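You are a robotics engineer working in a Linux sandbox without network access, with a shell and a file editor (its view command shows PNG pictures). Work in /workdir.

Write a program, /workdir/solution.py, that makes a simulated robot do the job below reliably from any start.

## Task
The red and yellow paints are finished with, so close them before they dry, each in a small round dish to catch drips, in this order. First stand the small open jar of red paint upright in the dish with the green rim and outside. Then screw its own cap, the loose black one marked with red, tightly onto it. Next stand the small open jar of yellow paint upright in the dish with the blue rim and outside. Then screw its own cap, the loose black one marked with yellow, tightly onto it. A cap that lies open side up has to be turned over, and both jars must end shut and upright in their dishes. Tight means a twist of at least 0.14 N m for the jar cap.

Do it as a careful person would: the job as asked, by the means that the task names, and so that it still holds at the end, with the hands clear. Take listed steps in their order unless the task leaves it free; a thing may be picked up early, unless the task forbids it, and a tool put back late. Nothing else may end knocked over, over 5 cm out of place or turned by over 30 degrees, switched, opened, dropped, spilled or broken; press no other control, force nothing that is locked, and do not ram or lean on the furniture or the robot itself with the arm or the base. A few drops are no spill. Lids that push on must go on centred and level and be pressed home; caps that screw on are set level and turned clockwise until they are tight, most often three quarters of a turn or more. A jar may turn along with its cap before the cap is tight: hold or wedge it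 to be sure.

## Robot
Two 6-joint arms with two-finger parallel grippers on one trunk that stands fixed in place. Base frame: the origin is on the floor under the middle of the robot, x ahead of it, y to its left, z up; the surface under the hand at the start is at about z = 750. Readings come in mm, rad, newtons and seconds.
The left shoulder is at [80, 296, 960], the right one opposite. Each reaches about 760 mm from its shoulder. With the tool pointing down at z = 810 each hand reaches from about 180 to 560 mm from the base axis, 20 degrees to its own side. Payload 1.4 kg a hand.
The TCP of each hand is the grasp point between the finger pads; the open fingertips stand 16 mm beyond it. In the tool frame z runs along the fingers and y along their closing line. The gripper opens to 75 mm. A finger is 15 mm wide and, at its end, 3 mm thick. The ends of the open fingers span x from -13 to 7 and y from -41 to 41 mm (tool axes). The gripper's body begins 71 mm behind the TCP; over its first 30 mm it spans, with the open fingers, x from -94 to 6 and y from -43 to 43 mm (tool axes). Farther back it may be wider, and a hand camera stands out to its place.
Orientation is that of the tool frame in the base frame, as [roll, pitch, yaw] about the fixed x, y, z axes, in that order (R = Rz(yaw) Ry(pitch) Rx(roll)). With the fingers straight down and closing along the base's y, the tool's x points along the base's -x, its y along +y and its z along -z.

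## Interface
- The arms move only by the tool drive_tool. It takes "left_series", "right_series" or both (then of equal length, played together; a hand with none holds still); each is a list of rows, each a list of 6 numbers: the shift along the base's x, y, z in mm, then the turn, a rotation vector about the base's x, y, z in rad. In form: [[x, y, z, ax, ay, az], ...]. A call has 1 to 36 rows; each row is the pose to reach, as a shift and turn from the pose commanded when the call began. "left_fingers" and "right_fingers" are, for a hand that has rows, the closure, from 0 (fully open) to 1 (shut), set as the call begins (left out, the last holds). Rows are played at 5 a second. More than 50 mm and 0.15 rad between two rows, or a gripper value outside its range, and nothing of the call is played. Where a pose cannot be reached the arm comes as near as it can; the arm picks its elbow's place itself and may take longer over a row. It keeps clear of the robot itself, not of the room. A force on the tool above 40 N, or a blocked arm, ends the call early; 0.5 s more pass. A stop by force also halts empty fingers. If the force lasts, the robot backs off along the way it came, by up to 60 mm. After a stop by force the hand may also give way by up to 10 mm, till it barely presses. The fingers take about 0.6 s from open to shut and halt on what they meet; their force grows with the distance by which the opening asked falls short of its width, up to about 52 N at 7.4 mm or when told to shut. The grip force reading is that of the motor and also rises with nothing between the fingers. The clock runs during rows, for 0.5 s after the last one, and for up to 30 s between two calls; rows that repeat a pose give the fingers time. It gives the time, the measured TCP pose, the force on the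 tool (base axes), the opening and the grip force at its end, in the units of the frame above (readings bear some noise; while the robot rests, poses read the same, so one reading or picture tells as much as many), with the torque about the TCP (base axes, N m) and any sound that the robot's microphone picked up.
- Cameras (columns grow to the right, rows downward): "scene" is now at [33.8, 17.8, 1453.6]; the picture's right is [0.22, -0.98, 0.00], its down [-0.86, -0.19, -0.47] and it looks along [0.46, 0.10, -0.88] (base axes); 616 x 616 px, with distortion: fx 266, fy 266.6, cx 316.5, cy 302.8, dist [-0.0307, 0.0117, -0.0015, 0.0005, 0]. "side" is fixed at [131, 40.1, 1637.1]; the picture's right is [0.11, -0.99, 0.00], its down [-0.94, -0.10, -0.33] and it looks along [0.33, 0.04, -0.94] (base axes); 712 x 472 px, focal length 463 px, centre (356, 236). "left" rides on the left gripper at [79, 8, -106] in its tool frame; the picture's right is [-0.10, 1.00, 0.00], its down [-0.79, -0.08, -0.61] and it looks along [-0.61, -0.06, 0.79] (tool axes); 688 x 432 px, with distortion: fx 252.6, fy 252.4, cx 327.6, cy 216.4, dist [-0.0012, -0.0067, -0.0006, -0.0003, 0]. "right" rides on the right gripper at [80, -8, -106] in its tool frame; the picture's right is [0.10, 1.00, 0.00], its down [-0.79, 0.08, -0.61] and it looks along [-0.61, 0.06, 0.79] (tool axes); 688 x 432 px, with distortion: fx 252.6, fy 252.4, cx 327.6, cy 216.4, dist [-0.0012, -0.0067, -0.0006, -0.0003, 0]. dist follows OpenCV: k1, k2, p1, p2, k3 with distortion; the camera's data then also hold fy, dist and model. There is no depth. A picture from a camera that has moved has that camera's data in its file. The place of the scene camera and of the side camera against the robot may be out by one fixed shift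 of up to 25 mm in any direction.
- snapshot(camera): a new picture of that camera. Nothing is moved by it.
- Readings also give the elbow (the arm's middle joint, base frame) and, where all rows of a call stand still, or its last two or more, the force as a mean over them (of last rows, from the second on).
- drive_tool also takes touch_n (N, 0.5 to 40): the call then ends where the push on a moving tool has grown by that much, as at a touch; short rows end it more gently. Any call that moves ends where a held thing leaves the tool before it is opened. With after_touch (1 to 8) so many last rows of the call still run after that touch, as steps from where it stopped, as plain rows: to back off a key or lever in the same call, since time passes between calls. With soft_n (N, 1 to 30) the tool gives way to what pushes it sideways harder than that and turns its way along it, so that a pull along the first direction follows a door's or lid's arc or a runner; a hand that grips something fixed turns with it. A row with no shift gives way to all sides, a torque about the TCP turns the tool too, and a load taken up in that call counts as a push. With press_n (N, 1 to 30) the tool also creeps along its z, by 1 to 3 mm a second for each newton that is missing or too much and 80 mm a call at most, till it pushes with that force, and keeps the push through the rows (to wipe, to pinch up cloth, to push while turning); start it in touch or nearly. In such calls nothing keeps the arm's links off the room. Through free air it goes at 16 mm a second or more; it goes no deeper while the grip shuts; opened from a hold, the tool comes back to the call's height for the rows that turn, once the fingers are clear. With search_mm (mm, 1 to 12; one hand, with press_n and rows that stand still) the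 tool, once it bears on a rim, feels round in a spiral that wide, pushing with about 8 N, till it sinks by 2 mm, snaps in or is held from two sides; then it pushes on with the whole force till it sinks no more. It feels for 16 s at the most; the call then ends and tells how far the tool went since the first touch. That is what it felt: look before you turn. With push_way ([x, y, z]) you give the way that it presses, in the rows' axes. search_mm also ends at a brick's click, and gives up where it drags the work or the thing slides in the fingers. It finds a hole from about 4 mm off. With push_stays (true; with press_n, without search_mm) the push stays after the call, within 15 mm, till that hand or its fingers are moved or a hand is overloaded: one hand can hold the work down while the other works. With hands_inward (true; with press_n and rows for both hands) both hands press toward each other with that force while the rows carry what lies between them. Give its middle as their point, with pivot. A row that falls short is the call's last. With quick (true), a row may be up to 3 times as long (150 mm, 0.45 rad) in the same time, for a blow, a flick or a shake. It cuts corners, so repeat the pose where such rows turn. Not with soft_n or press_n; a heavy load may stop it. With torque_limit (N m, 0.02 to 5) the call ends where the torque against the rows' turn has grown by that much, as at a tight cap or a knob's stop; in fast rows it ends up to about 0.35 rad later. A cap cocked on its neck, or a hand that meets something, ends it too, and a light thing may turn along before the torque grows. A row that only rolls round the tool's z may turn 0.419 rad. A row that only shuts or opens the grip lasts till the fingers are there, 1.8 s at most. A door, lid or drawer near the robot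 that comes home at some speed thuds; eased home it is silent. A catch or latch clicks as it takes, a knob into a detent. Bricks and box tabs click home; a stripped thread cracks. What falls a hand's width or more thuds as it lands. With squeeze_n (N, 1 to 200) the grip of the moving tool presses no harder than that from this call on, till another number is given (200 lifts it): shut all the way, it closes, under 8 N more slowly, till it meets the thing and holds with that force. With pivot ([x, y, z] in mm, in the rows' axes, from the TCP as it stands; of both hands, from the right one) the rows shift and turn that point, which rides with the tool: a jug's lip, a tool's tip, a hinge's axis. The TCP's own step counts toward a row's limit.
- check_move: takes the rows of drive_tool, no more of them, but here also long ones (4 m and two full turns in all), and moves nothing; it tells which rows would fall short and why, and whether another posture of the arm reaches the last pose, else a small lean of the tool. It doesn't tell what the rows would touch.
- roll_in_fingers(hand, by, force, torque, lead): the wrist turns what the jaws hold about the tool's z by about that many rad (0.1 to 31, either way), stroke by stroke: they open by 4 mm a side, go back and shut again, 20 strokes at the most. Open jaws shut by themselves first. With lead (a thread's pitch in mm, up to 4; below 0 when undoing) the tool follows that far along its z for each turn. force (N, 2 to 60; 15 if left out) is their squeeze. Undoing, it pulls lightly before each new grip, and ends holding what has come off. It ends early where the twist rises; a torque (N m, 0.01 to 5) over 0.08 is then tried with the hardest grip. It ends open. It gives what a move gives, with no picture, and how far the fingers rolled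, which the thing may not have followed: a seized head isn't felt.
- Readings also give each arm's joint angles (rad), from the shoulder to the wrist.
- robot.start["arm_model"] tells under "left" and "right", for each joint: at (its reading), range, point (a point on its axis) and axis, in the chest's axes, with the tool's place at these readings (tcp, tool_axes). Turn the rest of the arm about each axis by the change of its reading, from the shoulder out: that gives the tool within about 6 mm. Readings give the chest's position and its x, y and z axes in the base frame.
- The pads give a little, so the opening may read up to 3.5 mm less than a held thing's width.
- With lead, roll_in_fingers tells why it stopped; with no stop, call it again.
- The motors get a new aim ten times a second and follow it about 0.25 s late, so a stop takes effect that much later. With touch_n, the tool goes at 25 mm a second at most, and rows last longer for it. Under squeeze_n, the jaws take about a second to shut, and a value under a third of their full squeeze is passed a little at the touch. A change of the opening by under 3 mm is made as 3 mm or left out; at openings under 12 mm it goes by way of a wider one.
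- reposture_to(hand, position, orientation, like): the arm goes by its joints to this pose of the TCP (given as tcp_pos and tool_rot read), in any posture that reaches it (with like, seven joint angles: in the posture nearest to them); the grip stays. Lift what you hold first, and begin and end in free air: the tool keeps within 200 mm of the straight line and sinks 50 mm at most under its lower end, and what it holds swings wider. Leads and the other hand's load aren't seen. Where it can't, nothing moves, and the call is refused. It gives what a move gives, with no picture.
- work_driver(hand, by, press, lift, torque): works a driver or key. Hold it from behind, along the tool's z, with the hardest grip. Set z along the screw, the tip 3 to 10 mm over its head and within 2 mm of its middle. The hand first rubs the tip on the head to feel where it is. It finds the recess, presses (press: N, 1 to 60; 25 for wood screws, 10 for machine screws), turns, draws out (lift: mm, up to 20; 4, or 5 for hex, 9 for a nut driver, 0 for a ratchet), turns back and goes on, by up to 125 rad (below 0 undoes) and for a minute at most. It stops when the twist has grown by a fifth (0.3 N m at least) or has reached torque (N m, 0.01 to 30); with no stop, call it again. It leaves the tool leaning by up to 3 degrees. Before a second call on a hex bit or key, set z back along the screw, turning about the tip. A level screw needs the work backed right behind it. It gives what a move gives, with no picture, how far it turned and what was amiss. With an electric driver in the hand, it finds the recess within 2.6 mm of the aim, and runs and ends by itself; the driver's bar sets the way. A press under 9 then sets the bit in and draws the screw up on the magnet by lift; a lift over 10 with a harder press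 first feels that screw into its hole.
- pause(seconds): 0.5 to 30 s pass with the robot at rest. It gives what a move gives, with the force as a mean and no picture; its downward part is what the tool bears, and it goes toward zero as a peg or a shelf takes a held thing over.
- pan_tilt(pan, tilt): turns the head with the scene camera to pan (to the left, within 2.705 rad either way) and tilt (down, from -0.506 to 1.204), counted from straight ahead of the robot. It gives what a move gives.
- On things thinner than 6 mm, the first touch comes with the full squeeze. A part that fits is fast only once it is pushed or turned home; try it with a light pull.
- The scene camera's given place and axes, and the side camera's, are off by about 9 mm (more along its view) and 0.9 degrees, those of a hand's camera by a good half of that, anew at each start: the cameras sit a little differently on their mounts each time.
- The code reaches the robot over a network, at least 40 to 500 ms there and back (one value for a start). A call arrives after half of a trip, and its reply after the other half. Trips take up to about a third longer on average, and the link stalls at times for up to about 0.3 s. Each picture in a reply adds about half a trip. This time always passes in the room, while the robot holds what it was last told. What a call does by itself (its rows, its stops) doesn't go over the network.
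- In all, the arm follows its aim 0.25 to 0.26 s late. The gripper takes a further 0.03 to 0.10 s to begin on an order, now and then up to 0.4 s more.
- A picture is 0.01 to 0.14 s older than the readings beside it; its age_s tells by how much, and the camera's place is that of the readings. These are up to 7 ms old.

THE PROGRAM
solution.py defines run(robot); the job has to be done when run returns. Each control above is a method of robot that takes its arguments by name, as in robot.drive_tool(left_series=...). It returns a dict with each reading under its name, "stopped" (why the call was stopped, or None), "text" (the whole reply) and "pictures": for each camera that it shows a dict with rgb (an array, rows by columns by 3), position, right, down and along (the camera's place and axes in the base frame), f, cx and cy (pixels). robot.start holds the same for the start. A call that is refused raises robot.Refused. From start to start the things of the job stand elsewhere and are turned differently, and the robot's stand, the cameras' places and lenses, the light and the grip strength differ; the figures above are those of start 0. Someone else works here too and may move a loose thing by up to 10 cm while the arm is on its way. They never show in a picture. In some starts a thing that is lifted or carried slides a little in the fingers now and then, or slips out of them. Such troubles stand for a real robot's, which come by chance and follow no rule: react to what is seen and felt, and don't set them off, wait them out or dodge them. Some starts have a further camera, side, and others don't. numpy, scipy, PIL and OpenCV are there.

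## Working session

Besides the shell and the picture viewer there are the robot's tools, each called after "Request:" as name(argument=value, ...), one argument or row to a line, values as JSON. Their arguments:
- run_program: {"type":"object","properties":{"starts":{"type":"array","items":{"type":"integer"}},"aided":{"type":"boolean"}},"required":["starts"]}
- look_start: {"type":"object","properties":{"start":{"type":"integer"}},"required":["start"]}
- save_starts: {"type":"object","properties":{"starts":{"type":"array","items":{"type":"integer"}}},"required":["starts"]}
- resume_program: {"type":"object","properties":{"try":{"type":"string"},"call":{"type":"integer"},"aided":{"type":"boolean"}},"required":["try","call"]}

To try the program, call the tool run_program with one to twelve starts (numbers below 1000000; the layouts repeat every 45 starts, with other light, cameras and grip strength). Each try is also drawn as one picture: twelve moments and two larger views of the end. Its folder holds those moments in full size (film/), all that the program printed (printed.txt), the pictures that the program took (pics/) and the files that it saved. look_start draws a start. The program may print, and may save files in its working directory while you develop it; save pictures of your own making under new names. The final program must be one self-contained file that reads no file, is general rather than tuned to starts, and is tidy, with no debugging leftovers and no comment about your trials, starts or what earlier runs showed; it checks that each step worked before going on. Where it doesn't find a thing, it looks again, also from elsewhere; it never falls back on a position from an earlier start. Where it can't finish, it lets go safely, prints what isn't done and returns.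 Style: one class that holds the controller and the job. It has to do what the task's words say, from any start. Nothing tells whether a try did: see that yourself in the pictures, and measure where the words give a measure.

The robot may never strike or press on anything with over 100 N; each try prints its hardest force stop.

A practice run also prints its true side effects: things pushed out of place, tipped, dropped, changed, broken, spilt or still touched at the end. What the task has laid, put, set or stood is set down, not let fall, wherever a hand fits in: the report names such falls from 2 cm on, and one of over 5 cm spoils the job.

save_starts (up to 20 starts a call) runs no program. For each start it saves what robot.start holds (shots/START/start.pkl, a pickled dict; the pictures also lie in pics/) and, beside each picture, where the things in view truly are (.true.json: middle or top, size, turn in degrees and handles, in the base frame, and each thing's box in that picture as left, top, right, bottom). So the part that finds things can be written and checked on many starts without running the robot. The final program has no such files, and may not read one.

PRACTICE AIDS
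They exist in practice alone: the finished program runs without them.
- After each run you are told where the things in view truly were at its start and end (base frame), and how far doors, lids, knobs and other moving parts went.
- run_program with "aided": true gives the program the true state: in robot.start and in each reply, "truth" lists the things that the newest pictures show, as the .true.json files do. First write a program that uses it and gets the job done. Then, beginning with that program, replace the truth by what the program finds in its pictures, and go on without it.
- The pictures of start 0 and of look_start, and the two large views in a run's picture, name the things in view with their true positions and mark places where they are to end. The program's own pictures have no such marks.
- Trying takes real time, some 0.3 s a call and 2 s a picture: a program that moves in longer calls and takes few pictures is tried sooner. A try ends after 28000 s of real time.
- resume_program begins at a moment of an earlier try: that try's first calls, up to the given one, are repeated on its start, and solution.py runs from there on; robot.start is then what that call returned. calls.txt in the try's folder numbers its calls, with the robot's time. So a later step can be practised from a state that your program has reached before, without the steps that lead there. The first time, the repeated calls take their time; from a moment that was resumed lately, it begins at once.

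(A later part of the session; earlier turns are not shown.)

```bash
cd /workdir && ls && wc -l src/*.py && cat mk.sh main.py && cat src/a_head.py
```

```text
__pycache__
ba.py
ba0.pkl
ba10.pkl
base.py
blob.py
blob2.py
blob_.py
cr.py
e1.py
e2.py
e3.py
e4.py
e5.py
e6.py
ed.py
feas.py
feas2.py
feas3.py
fing.py
fitk.py
fk2.py
ho.py
jr.py
kin.py
l2.sh
lab.py
lay.py
lg.sh
main.py
mk.sh
mont.py
off1.py
ortho.py
ov.py
pics
pj.py
pk.py
pl.py
pl2.py
pl3.py
py
rect.py
rows.pkl
runs
shots
solution.py
spots.py
src
src_old
start0
t1.py
t10.py
t11.py
t12.py
t13.py
t14.py
t15.py
t16.py
t2.py
t3.py
t4.py
t5.py
t6.py
t7.py
t8.py
t9.py
tips.py
v
vd.py
x.py
  368 src/a_head.py
  269 src/b_arm.py
  308 src/c_see.py
  223 src/d_hold.py
   96 src/dev.py
  162 src/e_screw.py
   52 src/f_job.py
 1478 total
#!/bin/bash
cd /workdir; cat src/[a-f]_*.py src/dev.py $1 > solution.py; python3 -m py_compile solution.py
def run(robot):
    devrun(robot,lambda d:d.work())
"""Stand the red and the yellow paint jar in their dishes and screw their caps on.

Lengths are in mm, angles in rad unless a name says degrees, all in the base frame.
The arms' readings are corrected with the paint spots on the table, which the
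hand cameras map at the start and use as landmarks from then on.
"""
from contextlib import suppress
from functools import partial
from types import SimpleNamespace

import cv2
import numpy as np
from scipy import ndimage
from scipy.optimize import least_squares
from scipy.spatial.transform import Rotation

PAINTS = (("red", "green"), ("yellow", "blue"))     # paint and the colour of its dish
TRIES = 3
SIDE = {"left": 1.0, "right": -1.0}
JOINTS = [0, 1, 3, 4, 5, 6]
UP = np.array([0.0, 0.0, 1.0])

TABLE = 750.0
JAR_R, JAR_H, NECK_R, MOUTH_R, SHOULDER_H = 16.0, 36.0, 14.2, 12.0, 26.0
CAP_R, CAP_H, LABEL_R = 15.7, 11.7, 11.45
CAP_LOOSE, CAP_HOME = 29.7, 27.0                    # of the cap's rim over the jar's foot
DISH_R, DISH_H, DISH_FLOOR = 42.0, 30.0, 8.0

SIZES = {"jar": (JAR_R, JAR_H + 3), "cap": (CAP_R, CAP_H), "dish": (DISH_R, DISH_H)}
TIP_HEIGHT = {"jar": 11.0, "cap": 2.0}              # of the fingertips over the foot of what they hold

OPEN, AJAR = 75.0, 46.0
LIGHT_PUSH, HARD_PUSH = 10.0, 35.0                  # N on the cap, which keep the jar from turning along
TIGHT = 0.16                                        # N m, a little over what is asked
HOVER = 70.0
JAR_LEANS, CAP_LEANS = (0, 15, 25, 35, 40, 45, 50), (30, 35, 40, 45, 50)    # degrees
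GRIP = np.array([0.0, 0.0, 9.0])                    # a held thing's axis runs through this point of the tool
FINGER_MARK = np.array([6.6, 38.5, 8.3])            # where an open finger looks 10 px wide
LEAST_BEND = 0.54                                   # of an elbow; straighter, its friction reads as a large force
TRUNK_R = (140.0, 215.0)                            # from the robot's axis: never clear of it, always clear
PLAY = np.array([3.0, 14.0, 7.0, 5.0, 4.0, 4.0]) * 1e-3      # lag of each joint by friction
STIFFNESS = np.array([70.0, 65.0, 68.0, 9.5, 9.5, 9.0])       # N m a rad
STEP = np.array([1.2, 1.5, 2.0, 2.5, 2.5, 6.0]) * 1e-3        # least joint move worth asking for

# x, y (towards the hand's own side), z, heading and lean in degrees
SURVEY = ((330, 200, 950, 0, 0), (400, 160, 890, 45, 0), (380, 120, 900, -70, 0),
          (450, 70, 900, -60, 30), (560, 40, 890, -5, 40), (540, 130, 900, -20, 25))
PARK = (230, 400, 980, 0, 0)
# Hooking a cap onto the neck: its tilt in degrees, and how far the lowest point of its rim is outside of
# the neck and under the neck's top. The light jar is drawn along and so centres itself in the cap.
HOOK = ((20, 5, -4), (20, 5, 3), (20, -1.5, 3), (14, -4.5, 3), (4, -9, 3), (0, -10, 4.5), (0, -9, 11))
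POSTURES = {"down": (0.4, 0.8, 1.6, 0.4, 1.57, 0.0), "give": (0.2, 1.1, 1.2, 1.0, 0.55, 1.4),
            "take": (0.45, 1.0, 1.75, -0.9, 0.7, 1.35)}


class Setback(Exception):
    """A step did not work out; it may be tried again."""


# ---------------------------------------------------------------- geometry

def turn(vector):
    return Rotation.from_rotvec(vector).as_matrix()


def turn_between(to, start):
    return Rotation.from_matrix(to @ start.T).as_rotvec()


def unit(v):
    return v / np.linalg.norm(v, axis=-1, keepdims=True)


def wrap(angle):
    return (angle + np.pi) % (2 * np.pi) - np.pi


def ramp(x, zero, one):
    return np.clip((x - zero) / (one - zero), 0, 1)


def tool_turn(heading, lean=0.0):
    """Fingers down, then leaning towards the heading, with the camera behind them."""
    return turn(heading * UP) @ turn([0, -lean, 0]) @ np.diag([-1.0, 1.0, -1.0])


def grip_pose(foot, heading, lean, tip_height):
    """The tool's pose for holding an upright thing that stands on this foot."""
    R = tool_turn(heading, lean)
    return foot + (tip_height + 7 * (abs(np.sin(lean)) + np.cos(lean))) * UP - R @ GRIP, R


def ring(radius, height, first=0, last=345, count=24):
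    a = np.radians(np.linspace(first, last, count))
    return np.c_[radius * np.cos(a), radius * np.sin(a), np.full(count, float(height))]


def square(middle, half):
    return middle[0] + np.array([-half, half + 1]), middle[1] + np.array([-half, half + 1])


def finger_points(width):
    """Points on the outside of both fingers, in the tool frame."""
    points = []
    for z, back, thick in ((16, -8, 2), (8, -16, 3.5), (0, -24, 5), (-8, -32, 7), (-16, -40, 9),
                           (-28, -56, 15), (-42, -86, 26)):
        points += [[x, side * (width / 2 + t), z] for x in np.linspace(7, back, 4)
                   for t in (0, thick) for side in (1, -1)]
    return np.array(points)


def hand_points(width, camera):
    """Points on the outside of the whole hand, in the tool frame."""
    half = max(45, width / 2 + 28)
    body = [[x, y, z] for x in (7, -44, -94) for y in (-half, 0, half) for z in (-50, -75)]
    stalk = [[x, camera[1], -110] for x in (0, 20, 40, 60)]
    lens = [84, camera[1], -110] + 16 * np.r_[np.eye(3), -np.eye(3)]
    wrist = [ring(r, z, 0, 315, 8) + [-44, 0, 0] for r, z in ((30, -130), (45, -180), (45, -250))]
    return np.vstack([finger_points(width), body, stalk, lens, *wrist])


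def clearance(points, posts):
    """The distance from each point to the nearest of some upright posts (x, y, radius, top)."""
    beside = np.linalg.norm(points[:, None, :2] - posts[:, :2], axis=2) - posts[:, 2]
    return np.maximum(beside, points[:, None, 2] - posts[:, 3]).min(1, initial=np.inf)


# ---------------------------------------------------------------- pictures

def make_view(camera, picture):
    axes = np.array([picture["right"], picture["down"], picture["along"]]).T
    matrix = np.array([[picture["f"], 0, picture["cx"]],
                       [0, picture.get("fy", picture["f"]), picture["cy"]], [0, 0, 1.0]])
    rgb = picture["rgb"].astype(np.float32)
    return SimpleNamespace(camera=camera, rgb=cv2.GaussianBlur(rgb, (0, 0), 0.6), matrix=matrix,
                           dist=np.array(picture.get("dist", np.zeros(5)), float),
                           p=np.array(picture["position"], float),
                           R=Rotation.from_matrix(axes).as_matrix(),
                           free=np.ones(rgb.shape[:2], np.float32), maps=None, joints=None)


def project(view, points):
    c = (points - view.p) @ view.R
    depth = np.maximum(c[..., 2], 1e-3)
    x, y = c[..., 0] / depth, c[..., 1] / depth
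    k1, k2, p1, p2, k3 = view.dist
    r2 = np.minimum(x * x + y * y, 3.5)
    gain = 1 + r2 * (k1 + r2 * (k2 + r2 * k3))
    x, y = (x * gain + 2 * p1 * x * y + p2 * (r2 + 2 * x * x),
            y * gain + 2 * p2 * x * y + p1 * (r2 + 2 * y * y))
    m = view.matrix
    return np.stack([m[0, 2] + m[0, 0] * x, m[1, 2] + m[1, 1] * y], -1)


def sample(image, pixels):
    """The image at pixels of shape (rows, columns, 2); zero outside of it."""
    pixels = np.clip(pixels, -9, 9999).astype(np.float32)
    return cv2.remap(image, pixels[..., 0], pixels[..., 1], cv2.INTER_LINEAR)


def table_grid(step, xs=(150, 850), ys=(-480, 480)):
    x, y = np.meshgrid(np.arange(*xs, step), np.arange(*ys, step), indexing="ij")
    return np.dstack([x, y, np.full(x.shape, TABLE)])


def log_colour(rgb):
    """Red over green, green over blue and brightness, as logarithms."""
    log = np.log(rgb + 8)
    return np.stack([log[..., 0] - log[..., 1], log[..., 1] - log[..., 2], log.mean(-1)], -1)


def colour_maps(view):
    """How much each pixel looks like each colour, judged against the table's wood."""
    if view.maps is not None:
        return view.maps
    colour = log_colour(view.rgb)
    pixels = project(view, table_grid(8.0))
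    top = sample(colour, pixels)[sample(view.free, pixels) > 0.99]
    top = top[top[:, 2] > 4.3]
    wood = np.array([0.17, 0.25, 5.1])
    if len(top) > 50:
        warmth = top[:, 0] + top[:, 1]
        wood = np.median(top[warmth >= np.percentile(warmth, 45)], axis=0)
    a, b, light = np.moveaxis(colour - (wood - [0.17, 0.26, 0]).astype(np.float32), -1, 0)
    hue, strength = np.arctan2(b, a), np.hypot(a, b)

    def tint(middle, half, least):
        return ramp(np.abs(wrap(hue - middle)), half + 0.12, half) * ramp(strength, least, 1.5 * least)

    dark = ramp(light, -0.55, -1.05)
    off_wood = np.hypot(a - 0.55 * np.clip(0.55 * a + 0.84 * b, 0, 0.4),
                        b - 0.84 * np.clip(0.55 * a + 0.84 * b, 0, 0.4))
    maps = {"red": tint(0.03, 0.3, 0.35), "yellow": tint(1.42, 0.22, 0.38),
            "green": tint(2.6, 0.6, 0.1), "blue": tint(-2.1, 0.7, 0.06),
            "dark": dark, "black": dark * ramp(strength, 0.6, 0.4),
            "pale": ramp(strength, 0.26, 0.16) * (1 - dark),
            "wood": tint(0.98, 0.25, 0.15) * ramp(strength, 0.6, 0.5) * ramp(light, -0.8, -0.5),
            "thing": np.maximum(dark, ramp(off_wood, 0.08, 0.18))}
    view.maps = {name: m.astype(np.float32) for name, m in maps.items()}
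    return view.maps


def find_spots(view):
    """The paint spots in a view: their rays in the camera's axes, and their hues."""
    grid = table_grid(1.0, (120, 900), (-520, 520))
    pixels, way = project(view, grid), grid - view.p
    depth, drop = way @ view.R[:, 2], view.p[2] - TABLE
    usable = ((sample(view.free, pixels) > 0.99) & (depth > 10)
              & (depth ** 2 < 6 * view.matrix[0, 0] * drop) & (np.linalg.norm(way, axis=2) < 4.5 * drop))
    usable = cv2.erode(usable.astype(np.uint8), np.ones((25, 25)), borderValue=0) > 0
    colour = cv2.GaussianBlur(log_colour(sample(view.rgb, pixels)) * np.float32([1, 0.6, 0.25]), (0, 0), 1.5)
    ground = cv2.medianBlur(cv2.medianBlur(colour[::3, ::3].copy(), 5)[::2, ::2].copy(), 5)
    ground = cv2.warpAffine(cv2.GaussianBlur(ground, (0, 0), 0.6), np.float32([[6, 0, 0], [0, 6, 0]]),
                            colour.shape[1::-1], borderMode=cv2.BORDER_REPLICATE)
    odd = colour - ground
    size, chroma = np.linalg.norm(odd, axis=2), np.linalg.norm(odd[..., :2], axis=2)
    peaks = ((chroma == cv2.dilate(chroma, np.ones((9, 9)))) & (chroma > 0.03) & (chroma < 0.45)
             & usable & (ground[..., 2] > 1.0))
    across = np.mgrid[-12:13, -12:13]
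    places, hues = [], []
    for i, j in zip(*np.nonzero(peaks)):
        patch, peak = np.s_[i - 12:i + 13, j - 12:j + 13], chroma[i, j]
        share = odd[patch][..., :2] @ odd[i, j, :2] / peak ** 2
        labels = ndimage.label(share > 0.5)[0]
        spot = labels == labels[12, 12]
        if np.hypot(*across)[spot].max() > 11.5 or spot.sum() < 8:
            continue
        around = ndimage.binary_dilation(spot, iterations=7) & ~ndimage.binary_dilation(spot, iterations=4)
        if (np.percentile(size[patch][around], 85) > min(0.035, 0.55 * peak)
                or size[patch][spot].max() > 2 * peak + 0.02):
            continue
        weight = np.minimum(share - 0.5, 0.3) * spot
        places.append(grid[i, j] + [*((across * weight).sum((1, 2)) / weight.sum()), 0])
        hues.append(np.arctan2(odd[i, j, 1], odd[i, j, 0]))
    return unit(np.reshape(places, (-1, 3)) - view.p) @ view.R, np.array(hues)


def finger_mark(grey, guess):
    """The pixel in the middle of a dark fingertip where it is 10 px wide, or None."""
    u, v = np.round(guess).astype(int)
    patch = grey[v - 30:v + 35, u - 32:u + 33]
    labels = ndimage.label(patch < 0.5 * (np.percentile(patch, 3) + np.median(patch[:20])))[0]
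    if not labels[-1].any():
        return None
    finger = labels == np.bincount(labels[-1][labels[-1] > 0]).argmax()
    slope, cuts = np.gradient(patch, axis=1), []
    for row, line in enumerate(finger):
        columns = np.nonzero(line)[0]
        if 6 <= len(columns) <= 15 and columns[0] > 3 and columns[-1] < len(line) - 4:
            edges = []
            for first, sign in ((columns[0] - 2, -1), (columns[-1] - 1, 1)):
                k = first + np.argmax(sign * slope[row, first:first + 4])
                a, b, c = sign * slope[row, k - 1:k + 2]
                edges.append(k + 0.5 * (a - c) / min(a - 2 * b + c, -1e-6))
            cuts.append([row, edges[1] - edges[0], np.mean(edges)])
    if len(cuts) < 6:
        return None
    rows, widths, middles = np.array(cuts).T
    taper = np.polyfit(rows, widths, 1)
    if not 0.5 < taper[0] < 1.2 or np.std(widths - np.polyval(taper, rows)) > 0.5:
        return None
    row = (10 - taper[1]) / taper[0]
    return np.array([np.polyval(np.polyfit(rows, middles, 1), row) + u - 32, row + v - 30])


def facing(view, feet, points):
    """Points about each foot, with their x axis towards the camera."""
    ahead = unit((view.p - feet) * [1, 1, 0] + [1e-6, 0, 0])
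    return feet[:, None] + points @ np.stack([ahead, np.cross(UP, ahead), np.broadcast_to(UP, ahead.shape)], 1)


def probe(view, name, feet, points):
    """Mean of a colour map at points about each foot; nan where most are hidden or out of the picture."""
    pixels = project(view, facing(view, feet, points))
    free = sample(view.free, pixels)
    mean = (sample(colour_maps(view)[name], pixels) * free).sum(1) / np.maximum(free.sum(1), 1e-6)
    return np.where(free.mean(1) > 0.6, mean, np.nan)


def likeness(view, kind, colour, feet):
    """From 0 to 1: how much the view looks as if such a thing stood on each foot."""
    def share(name, *rings):
        return probe(view, name, feet, np.vstack(rings))

    if kind == "jar":
        rim = share(colour, ring(13, JAR_H), ring(10.5, JAR_H, 90, 270, 9), ring(14, JAR_H - 4, -60, 60, 7))
        beyond = share(colour, ring(18, JAR_H, 90, 270, 13))
        return rim * (1 - 0.8 * beyond) * (1 - share("black", ring(15, JAR_H - 9, -60, 60, 9)))
    if kind == "cap":
        wall = share("dark", ring(14.5, CAP_H), *(ring(CAP_R, h, -60, 60, 9) for h in (3, 7)))
        beyond = share("dark", ring(19.5, CAP_H, 90, 270, 13), ring(21, 0, -70, 70, 9))
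        top = share(colour, ring(3, CAP_H, 0, 300, 6), ring(7, CAP_H, 0, 330, 12), ring(10, CAP_H))
        black = share("black", ring(CAP_R, 6, -60, 60, 9))
        return wall * (1 - 0.8 * beyond) * ramp(top, 0.03, 0.3) * ramp(black, 0.1, 0.5)
    inside = share("pale", ring(37, DISH_H), ring(31, DISH_H))
    wall = np.nan_to_num(share(colour, ring(DISH_R - 0.5, DISH_H - 2, -75, 75, 15)))
    return inside * (1 - share("pale", ring(46, DISH_H)) * (1 - 0.7 * wall))


def joint_likeness(views, kind, colour, feet):
    """The likeness over all the views that show each foot."""
    scores = np.array([likeness(view, kind, colour, feet) for view in views])
    return np.nansum(scores, axis=0) / np.maximum(np.isfinite(scores).sum(0), 1)


def circle_edges(view, centre, axis, arcs):
    """Points and tangents of arcs (radius, height, first, last) about an axis; 0 degrees faces the camera."""
    side = unit(np.cross(axis, view.p - centre))
    axes = np.array([np.cross(side, axis), side, axis])
    points = np.vstack([ring(r, h, a, b, int((b - a) / 6) + 1) for r, h, a, b in arcs])
    return points @ axes, np.cross(UP, points) @ axes


def fit_edges(view, centre, points, tangents, ways, reach, darker=None):
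    """Slide a contour about a centre along the given ways till it lies on the picture's edges.

    darker is +1 or -1 for each point if its inner or outer side is known to be the darker.
    Returns the centre and the share of the contour that lies on an edge.
    """
    pixels = project(view, centre + points)
    along = unit(project(view, centre + points + 0.01 * tangents) - pixels)
    normals = np.c_[along[:, 1], -along[:, 0]]
    outward = project(view, centre + 1.05 * points) - pixels
    normals *= np.where((normals * outward).sum(1) < 0, -0.9, 0.9)[:, None]
    free = sample(view.free, pixels[None])[0]
    ways = np.array(ways, float)
    for span in (reach, reach / 4, reach / 16):
        steps = np.stack(np.meshgrid(*[np.linspace(-span, span, 13)] * len(ways)), -1).reshape(-1, len(ways))
        centres = centre + steps @ ways
        pixels = project(view, centres[:, None] + points)
        change = sample(view.rgb, pixels + normals) - sample(view.rgb, pixels - normals)
        edge = np.linalg.norm(change, axis=2) if darker is None else np.maximum(change.sum(2) * darker, 0) / 1.7
        scores = (np.sqrt(edge + 4) * free).sum(1)
        centre = centres[scores.argmax()]
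    return centre, ((edge[scores.argmax()] > 15) * free).sum() / len(free)


def sharpen(view, kind, foot):
    """The exact foot of a thing that stands near the given one."""
    level = np.eye(3)[:2]
    if kind == "jar":
        arcs = [(MOUTH_R, 0, 0, 354), (NECK_R, 0, 90, 270)]
        top = foot + JAR_H * UP
        return fit_edges(view, top, *circle_edges(view, top, UP, arcs), level, 3)[0] - JAR_H * UP
    if kind == "cap":
        arcs = [(CAP_R, CAP_H / 2, 85, 275), (CAP_R, -CAP_H / 2, -85, 85)]
        middle = foot + CAP_H / 2 * UP
        return fit_edges(view, middle, *circle_edges(view, middle, UP, arcs), level, 3, 1)[0] - CAP_H / 2 * UP
    top = foot + DISH_H * UP
    arcs = [(DISH_R - 1.5, 0, 0, 354), (DISH_R, 0, 90, 270)]
    return fit_edges(view, top, *circle_edges(view, top, UP, arcs), level, 4)[0] - DISH_H * UP


def shows_label(view, foot):
    """Whether the cap on this foot has its closed side up; else its dark inner wall shows at the far side."""
    def brightness(*rings):
        pixels = project(view, facing(view, foot[None], np.vstack(rings)))
        return np.median(sample(view.rgb, pixels).max(2))

    far = brightness(*(ring(radius, CAP_H, 150, 210, 7) for radius in (9, 10)))
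    return far > 0.6 * brightness(*(ring(radius, CAP_H, -90, 90, 13) for radius in (3, 6, 9)))


def bareness(views, feet):
    """From 0 to 1: how much of the table about each foot looks like bare wood."""
    disc = np.vstack([ring(6, 0, 0, 300, 6), ring(13, 0, 0, 330, 12), ring(20, 0)])
    shares = np.array([probe(view, "wood", feet, disc) for view in views])
    return np.nansum(shares, axis=0) / np.maximum(np.isfinite(shares).sum(0), 1)
```

```bash
cd /workdir && cat src/b_arm.py src/e_screw.py
```

```text
class PaintCloser:
    """The controller of both arms and the job that they do."""

    def __init__(self, robot):
        self.robot = robot
        self.reading = robot.start
        self.arms = {hand: self.make_arm(hand) for hand in SIDE}
        self.spots, self.hues = np.zeros((0, 3)), np.zeros(0)
        self.lift = 0.0             # how much higher the arms stand over the table than they are told to
        self.scene_pose = None
        self.things = {}            # (kind, colour): the middle of its foot
        self.clutter = np.zeros((0, 4))
        self.bare = np.zeros((0, 3))

    # ------------------------------------------------------------ the arms' model

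    def make_arm(self, hand):
        start = self.robot.start
        model, chest = start["arm_model"][hand], np.array(start["chest position"])
        p, R = self.read_pose(hand)
        camera = make_view(hand, start["pictures"][hand])
        told = ((camera.p - p) @ R, R.T @ camera.R)
        at, limits = np.array(model["at"])[JOINTS], np.array(model["range"])[JOINTS]
        limits[2, 0] = LEAST_BEND
        return SimpleNamespace(
            at=at, limits=limits, points=np.array(model["point"])[JOINTS] + chest,
            axes=unit(np.array(model["axis"])[JOINTS]), tcp=np.array(model["tcp"]) + chest,
            tool=Rotation.from_matrix(np.array(model["tool_axes"]).T).as_matrix(),
            told_mount=told, mount=told, zero=np.zeros(6), fixes=[], fix_weights=None,
            joints=at.copy(), aim=at.copy(), aim_pose=(p, R), lag=np.array([-PLAY, PLAY]),
            strain=np.zeros(6), width=OPEN, load=None)

    def read_pose(self, hand):
        return (np.array(self.reading[hand + "_tcp_pos"]),
                Rotation.from_euler("xyz", self.reading[hand + "_tool_rot"]).as_matrix())

    def chain(self, hand, joints):
        """The tool's place, axes and Jacobian by the arm's plain model."""
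        arm = self.arms[hand]
        R, shift, points, axes = np.eye(3), np.zeros(3), [], []
        for point, axis, step in zip(arm.points, arm.axes, turn(arm.axes * (joints - arm.at)[:, None])):
            points.append(R @ point + shift)
            axes.append(R @ axis)
            shift, R = shift + R @ (point - step @ point), R @ step
        p = R @ arm.tcp + shift
        return p, R @ arm.tool, np.vstack([np.cross(axes, p - points).T, np.transpose(axes)])

    def true_chain(self, hand, joints):
        """The same with the joints' true zeros and what the cameras found at postures like this."""
        arm = self.arms[hand]
        p, R, jacobian = self.chain(hand, joints + arm.zero)
        p = p + self.lift * UP
        if arm.fixes:
            fix = self.kinship(joints[None], np.array([f[0] for f in arm.fixes]))[0] @ arm.fix_weights
            p, R = p + fix[:3], turn(fix[3:]) @ R
        return p, R, jacobian

    @staticmethod
    def kinship(a, b):
        gap = (((a[:, None] - b) * [1, 1, 1, 0.7, 0.7, 0.4]) ** 2).sum(2)
        return np.exp(-gap / 0.5) + 0.3 * np.exp(-gap / 0.02)

    def add_fix(self, hand, joints, p, R):
        """Remember where the tool truly was at these joint readings; older finds count less."""
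        arm = self.arms[hand]
        model_p, model_R, _ = self.chain(hand, joints + arm.zero)
        arm.fixes.append((joints, np.r_[p - model_p - self.lift * UP, turn_between(R, model_R)]))
        postures, errors = (np.array(column) for column in zip(*arm.fixes))
        doubt = np.r_[np.full(len(postures) - 1, 0.2), 0.02]
        arm.fix_weights = np.linalg.solve(self.kinship(postures, postures) + np.diag(doubt), errors)

    def solve(self, hand, p, R, joints, chain=None):
        """The joint readings for a pose of the tool, near the given ones; None if it is out of reach."""
        limits, scale = self.arms[hand].limits, np.array([1, 1, 1, 200, 200, 200])
        for _ in range(40):
            at_p, at_R, jacobian = (chain or self.true_chain)(hand, joints)
            error = np.r_[p - at_p, turn_between(R, at_R)] * scale
            if np.linalg.norm(error) < 0.03:
                return joints
            jacobian = jacobian * scale[:, None]
            step = np.linalg.solve(jacobian.T @ jacobian + 20 * np.eye(6), jacobian.T @ error)
            joints = joints + step * min(1, 0.4 / np.abs(step).max())
            if chain is None:
                joints = np.clip(joints, limits[:, 0] + 0.04, limits[:, 1] - 0.04)
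        return None

    def posture(self, hand, p, R, like="down"):
        """The joint readings for a pose, elbow up, or None."""
        return self.solve(hand, p, R, np.array(POSTURES[like]))

    def spare(self, hand, p, R):
        """The angle that the arm has to spare at a pose; below zero if it is out of reach or meets the robot."""
        joints, limits = self.posture(hand, p, R), self.arms[hand].limits
        off_axis = np.linalg.norm((p + self.hand_points(hand, AJAR) @ R.T)[:, :2], axis=1).min()
        if joints is None or off_axis < TRUNK_R[0]:
            return -1.0
        if off_axis < TRUNK_R[1] or joints[0] > 1.1 or joints[2] > 2.3:
            nearer = self.solve(hand, p - 12 * unit(p * [1, 1, 0]), R, joints)
            if nearer is None:
                return -1.0
            rows = self.rows(hand, np.linspace(self.arms[hand].aim, nearer, 4)[1:])
            if "short" in self.robot.check_move(**{hand + "_series": rows})["text"]:
                return -1.0
        return min((joints - limits[:, 0]).min(), (limits[:, 1] - joints).min()) - 0.08

    def pose(self, hand):
        return self.true_chain(hand, self.arms[hand].joints)[:2]

    def heading_to(self, hand, p):
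        """The heading of a place as seen from the hand's shoulder."""
        way = p - self.arms[hand].points[0]
        return np.arctan2(way[1], way[0])

    # ------------------------------------------------------------ moving

    def pace(self, hand, start, end):
        """How many rows at full speed a short way between two postures takes."""
        (start_p, start_R, _), (p, R, _) = self.chain(hand, start), self.chain(hand, end)
        return max(np.linalg.norm(p - start_p) / 32, np.linalg.norm(turn_between(R, start_R)) / 0.1)

    def rows(self, hand, aims):
        """Joint aims as shifts and turns from the pose that the tool was last told."""
        start_p, start_R = self.arms[hand].aim_pose
        return [[*map(float, p - start_p), *map(float, turn_between(R, start_R))]
                for p, R, _ in (self.chain(hand, aim) for aim in aims)]

    def send(self, hand, aims, **options):
        """Play joint aims as rows and take up the readings; True if a torque limit ended them."""
        arm = self.arms[hand]
        aims = [a + share * (b - a) for a, b in zip([arm.aim] + aims, aims)
                for share in np.linspace(0, 1, 2 + int(0.75 * self.pace(hand, a, b)))[1:]]
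        for first in range(0, len(aims), 36):
            part = aims[first:first + 36]
            self.reading = self.robot.drive_tool(**{hand + "_series": self.rows(hand, part)}, **options)
            arm.aim, arm.aim_pose = part[-1], self.chain(hand, part[-1])[:2]
            self.read_joints(hand)
            stop = self.reading["stopped"]
            if stop:
                self.aim_afresh(hand)
                if "torque_limit" in options and "torque" in stop:
                    return True
                raise Setback(f"the {hand} arm {stop}")
        return False

    def read_joints(self, hand):
        for name, arm in self.arms.items():
            arm.width = self.reading[name + "_width"]
        rough = np.array(self.reading[hand + "_joint angles"])[JOINTS]
        exact = self.solve(hand, *self.read_pose(hand), rough, self.chain)
        self.arms[hand].joints = rough if exact is None else exact

    def aim_afresh(self, hand):
        """The arm is not where it was sent: command it to where it is."""
        arm, reading = self.arms[hand], self.reading
        arm.aim, arm.aim_pose, arm.strain = arm.joints, self.read_pose(hand), np.zeros(6)
        self.reading = self.robot.reposture_to(hand=hand, position=reading[hand + "_tcp_pos"],
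                                               orientation=reading[hand + "_tool_rot"],
                                               like=reading[hand + "_joint angles"])
        self.read_joints(hand)

    def give_up_move(self, hand):
        self.aim_afresh(hand)
        raise Setback(f"the {hand} arm does not get to its aim")

    def follow(self, hand, path, push=0.0, free=True, **options):
        """Lead the joints along a path, ahead of it by their friction and by what a push downwards needs.

        In free air, how far they trail tells their friction for the next time.
        """
        arm = self.arms[hand]
        expected, lead, aims = arm.joints, arm.aim - arm.strain, []
        way = np.zeros(6)
        for joints in path:
            moves = np.abs(joints - expected) > STEP
            way = np.where(moves, np.sign(joints - expected), way)
            lead = np.where(moves | (way * (joints - expected) > 0), joints + np.where(way > 0, arm.lag[1], arm.lag[0]), lead)
            expected = np.where(moves, joints, expected)
            arm.strain = -push / 1000 * self.true_chain(hand, joints)[2][2] / STIFFNESS
            aims.append(lead + arm.strain)
        at_limit = self.send(hand, aims + aims[-1:], **options)
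        if free:
            if np.abs(arm.aim - arm.joints).max() > 0.07:
                self.give_up_move(hand)
            for k, sign in enumerate((-1, 1)):
                lag = sign * np.clip(sign * (arm.aim - arm.joints), -0.5 * PLAY, 3 * PLAY)
                arm.lag[k] += 0.4 * (way == sign) * (lag - arm.lag[k])
        return at_limit

    @staticmethod
    def eased(length):
        """Shares of a way of so many rows at full speed, with a gentle start and end."""
        count = int(np.ceil(length + min(3, 2 * np.sqrt(length)) + 1e-6))
        speed = np.minimum(np.minimum(np.arange(1, count + 1), np.arange(count, 0, -1)), 4)
        return np.cumsum(speed) / speed.sum()

    def path(self, hand, poses):
        """The joints' path through poses of the tool."""
        path = [self.arms[hand].joints]
        for p, R in poses:
            path.append(self.solve(hand, p, R, path[-1]))
            if path[-1] is None:
                raise Setback(f"the {hand} arm cannot reach along its way")
        return path[1:]

    def line(self, hand, p, R, speed):
        """The joints' path for a straight way of the tool, at so many mm a row."""
        start_p, start_R = self.pose(hand)
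        swing = turn_between(R, start_R)
        shares = self.eased(max(np.linalg.norm(p - start_p), 300 * np.linalg.norm(swing)) / speed)
        return self.path(hand, [(start_p + share * (p - start_p), turn(share * swing) @ start_R) for share in shares])

    def move(self, hand, p, R=None, speed=25.0, within=None):
        """Move the tool straight to a true pose; with within, correct till it is that near."""
        R = self.pose(hand)[1] if R is None else R
        self.follow(hand, self.line(hand, p, R, speed))
        for _ in range(6 if within else 0):
            at_p, at_R = self.pose(hand)
            if np.linalg.norm(at_p - p) < within and np.linalg.norm(turn_between(R, at_R)) < 0.01 * within:
                break
            self.follow(hand, self.line(hand, p, R, speed))
        if within and np.linalg.norm(self.pose(hand)[0] - p) > 8:
            self.give_up_move(hand)

    def swing(self, hand, joints):
        """Go to a posture with all joints moving evenly."""
        start = self.arms[hand].joints
        stops = np.linspace(start, joints, 11)
        pace = max(self.pace(hand, a, b) for a, b in zip(stops, stops[1:]))
        self.follow(hand, [start + share * (joints - start) for share in self.eased(10 * pace)])

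    def travel(self, hand, p, R, like="down"):
        """Go to a pose in free air, by way of higher ones if something stands between."""
        goal = self.posture(hand, p, R, like)
        if goal is None:
            raise Setback(f"the {hand} arm cannot reach {np.round(p)}")
        start, (start_p, start_R) = self.arms[hand].joints, self.pose(hand)
        body, posts = self.hand_points(hand), self.posts()

        def room(joints):
            at_p, at_R, _ = self.true_chain(hand, joints)
            points = at_p + body @ at_R.T
            return min(clearance(points, posts).min(), points[:, 2].min() - TABLE)

        needed = min(25, room(start) - 3, room(goal) - 3)
        for rise in (0, 30, 60, 100):
            stops = [self.solve(hand, start_p + rise * UP, start_R, start), self.solve(hand, p + rise * UP, R, goal)]
            stops = [own if stop is None else stop for stop, own in zip(stops, (start, goal))]
            if all(room(stops[0] + share * (stops[1] - stops[0])) > needed for share in np.linspace(0, 1, 20)):
                break
        for joints in stops + [goal]:
            if np.abs(joints - self.arms[hand].joints).max() > 0.03:
                self.swing(hand, joints)

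    def go_to(self, hand, station):
        x, y, z, heading, lean = station
        self.travel(hand, np.array([x, SIDE[hand] * y, z], float),
                    tool_turn(SIDE[hand] * np.radians(heading), np.radians(lean)))

    def grip(self, hand, width, force=200):
        """Set the fingers' opening; at 0 they shut with this force. Returns the opening that they reach."""
        rows = 8 if width == 0 else 3
        self.send(hand, [self.arms[hand].aim] * rows, squeeze_n=force, **{hand + "_fingers": 1 - width / OPEN})
        return self.arms[hand].width

    def hand_points(self, hand, width=None):
        arm = self.arms[hand]
        return hand_points(arm.width if width is None else width, arm.mount[0])

    # ------------------------------------------------------------ screwing a cap on

    def plan_screwing(self, jar, dish):
        """The hand and lean for screwing on a jar's cap, and the headings of a stroke and for hooking the cap on."""
        foot, posts, plans = self.things[jar] + CAP_HOME * UP, self.posts(jar, dish, ("cap", jar[1])), []

        def suits(hand, heading, lean, rise, width):
            p, R = grip_pose(foot + rise * UP, heading, lean, TIP_HEIGHT["cap"])
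            return self.room(hand, p, R, width, posts) > 3 and self.spare(hand, p, R) > 0.15

        for lean in np.radians((0, 10, 20, 30)):
            for hand in SIDE:
                first, hooks = None, []
                for heading in self.heading_to(hand, foot) + np.radians(np.arange(80, -81, -10)):
                    if not suits(hand, heading, lean, 0, AJAR):
                        first, hooks = None, []
                        continue
                    first = heading if first is None else first
                    if suits(hand, heading, lean, 64, 30) and suits(hand, heading, lean + np.radians(HOOK[0][0]), 9, 30):
                        hooks = hooks + [heading]
                    if hooks and first - heading > 0.8:
                        reach = np.linalg.norm(foot - self.arms[hand].points[0])
                        plans.append(SimpleNamespace(hand=hand, lean=lean, first=first, last=heading, hooks=hooks,
                                                     merit=first - heading - 3.5 * lean - 0.001 * reach))
        if not plans:
            raise Setback(f"no hand can turn a cap on the {jar[1]} jar")
        return max(plans, key=lambda plan: plan.merit)

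    def sight_cap(self, view):
        """Bring the held cap's place in the fingers up to date by its label; returns how far it has shifted."""
        own, load = self.tool_view(view), self.arms[view.camera].load
        top = load.foot + CAP_H * load.axis
        ways = [[0, 1, 0], np.cross([0, 1, 0], load.axis)]
        seen = fit_edges(own, top, *circle_edges(own, top, load.axis, [(LABEL_R, 0, 0, 354)]), ways, 4, -1)[0]
        load.foot = seen - CAP_H * load.axis
        return np.linalg.norm(seen - top)

    def hook_pose(self, plan, heading, neck, tilt, outside, under):
        """The tool's pose for one stage of hooking the held cap onto a neck whose top is at this place."""
        R, ahead = tool_turn(heading, plan.lean + np.radians(tilt)), turn(heading * UP)[:, 0]
        foot = neck - (NECK_R + outside) * ahead - under * UP + R @ tool_turn(heading, plan.lean).T @ ahead * NECK_R
        return foot - R @ self.arms[plan.hand].load.foot, R

    def hook_on(self, jar, dish, plan, aside):
        """Hook the held cap's rim over the jar's neck at a tilt, aiming so far aside, and level it; True if it sank on."""
        hand, off_middle = plan.hand, (self.things[jar] - self.things[dish])[:2]
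        heading = min(plan.hooks, key=lambda h: max(np.linalg.norm(off_middle + 8 * turn(h * UP)[:2, 0]), 9) - 0.2 * h)
        self.bring(hand, self.things[jar] + (JAR_H + 55) * UP, tool_turn(heading, plan.lean), speed=18, within=1.5)
        view = self.look(hand)
        if self.sight_cap(view) > 1.0:
            raise Setback(f"the {jar[1]} cap has slid in the fingers")
        neck = self.refind(view, jar) + JAR_H * UP + aside * turn(heading * UP)[:, 1]
        self.move(hand, *self.hook_pose(plan, heading, neck, *HOOK[0]), speed=12, within=1.2)
        self.note("above", neck)
        stages = [stage for a, b in zip(HOOK, HOOK[1:]) for stage in np.linspace(a, b, 5)[1:]]
        self.follow(hand, self.path(hand, [self.hook_pose(plan, heading, neck, *stage) for stage in stages]), free=False)
        self.check_hold(hand)
        self.note("down", neck)
        self.things[jar][:2] = self.load_foot(hand)[:2]
        return 3.5 < neck[2] - self.load_foot(hand)[2] < 9

    def put_on(self, cap, jar, dish, plan):
        """Take the cap and set it level on the jar's neck."""
        hand = plan.hand
        heading = self.plan_grip(cap, [hand], [np.degrees(plan.lean)])[1]
        self.hover(cap, hand, heading, plan.lean)
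        self.pick(cap, hand, heading, plan.lean)
        self.sight_cap(self.take(hand))
        self.raise_load(hand)
        for aside in (0, 0, 1.5, -1.5, 0, 2.5, -2.5):
            if self.hook_on(jar, dish, plan, aside):
                return
            self.bring(hand, self.load_foot(hand) + 15 * UP, speed=6)
        raise Setback(f"the {cap[1]} cap does not go onto its jar")

    def orbit(self, plan, start, end, shift=0.0):
        """The joints' path for turning the hand about the cap's upright axis, which shifts by so much meanwhile."""
        foot, held, poses = self.load_foot(plan.hand), self.arms[plan.hand].load.foot, []
        for share in self.eased(12 * abs(end - start)):
            R = tool_turn(start + share * (end - start), plan.lean)
            poses.append((foot + share * shift - R @ held, R))
        return self.path(plan.hand, poses)

    def heading(self, hand):
        across = self.pose(hand)[1][:, 1]
        return np.arctan2(-across[0], across[1])

    def regrip(self, plan, heading, rim_height):
        """Open the fingers, turn back round the cap, whose rim is at this height, and grip it anew."""
        hand, arm = plan.hand, self.arms[plan.hand]
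        self.follow(hand, [arm.joints] * 2, free=False)
        self.grip(hand, AJAR)
        self.follow(hand, self.orbit(plan, heading + wrap(self.heading(hand) - heading), heading))
        p, R = self.pose(hand)
        arm.load.foot = (np.r_[self.load_foot(hand)[:2], rim_height] - p) @ R
        self.sight_cap(self.take(hand))
        foot = self.load_foot(hand)
        self.move(hand, *grip_pose(foot, heading, plan.lean, TIP_HEIGHT["cap"] + 1), speed=10, within=1.0)
        self.seize(hand, arm.load.name, foot, UP, plan.lean)

    def stroke(self, plan, start, end, force, shift=0.0, **options):
        """Press on the held cap with this force and turn it clockwise; True if that met with a torque limit.

        It does not count if the cap slid in the fingers, which might then have turned the jar itself.
        """
        hand, arm = plan.hand, self.arms[plan.hand]
        self.sight_cap(self.take(hand))
        self.note("before")
        path, still, push = self.orbit(plan, start, end, shift), [arm.joints] * 2, force
        if force > LIGHT_PUSH:
            self.follow(hand, still, push=0.75 * force, free=False)
            felt = max(self.reading[hand + "_contact_force"][2], 1)
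            push = np.clip(0.75 * force ** 2 / felt, 0.9 * force, 1.1 * force)
            self.follow(hand, still, push=push, free=False)
            self.note("press %.1f %.1f" % (felt, push))
        at_limit = self.follow(hand, path, push=push, free=False, **options)
        self.note("turned %s" % at_limit)
        if not at_limit:
            self.follow(hand, path[-1:] * 2, free=False)
        slid = self.sight_cap(self.take(hand)) > 1.5
        self.note("after")
        return at_limit and not slid

    def run_down(self, jar, dish, plan):
        """Turn the held cap by well over its thread's length, and draw the jar to the middle of its dish."""
        turned, start = 0.0, plan.first + wrap(self.heading(plan.hand) - plan.first)
        while turned < 7.0:
            if start < plan.last + 0.6:
                start = plan.first
                self.regrip(plan, start, self.things[jar][2] + max(CAP_HOME, CAP_LOOSE - 0.45 * turned))
            to_middle = np.clip(self.things[dish] - self.load_foot(plan.hand), -5, 5) * [1, 1, 0]
            self.stroke(plan, start, plan.last, LIGHT_PUSH, to_middle)
            turned, start = turned + start - plan.last, plan.last

    def tighten(self, jar, plan):
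        """Make short strokes under a hard push till one meets with the twist that is asked, and two more."""
        def hard_stroke(**options):
            middle = (plan.first + plan.last) / 2
            self.regrip(plan, middle + 0.39, self.things[jar][2] + CAP_HOME)
            return self.stroke(plan, middle + 0.39, middle - 0.39, HARD_PUSH, **options)

        if not any(hard_stroke(torque_limit=TIGHT) for _ in range(5)):
            raise Setback(f"the {jar[1]} cap does not get tight")
        for _ in range(2):
            hard_stroke()

    def screw(self, cap, jar, dish, plan):
        """Turn the cap, which the hand holds on the jar, till it is tight."""
        hand = plan.hand
        try:
            self.run_down(jar, dish, plan)
            self.tighten(jar, plan)
        finally:
            self.things[jar][:2] = self.load_foot(hand)[:2]
            self.things[cap] = self.things[jar] + CAP_HOME * UP
            self.let_go(hand)
        view = self.look(hand)
        self.things[jar] = self.refind(view, cap) - CAP_HOME * UP
        self.refind(view, dish)
        if not self.stands_in(jar, dish):
            raise Setback(f"the {jar[1]} jar does not stand in its dish")
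```

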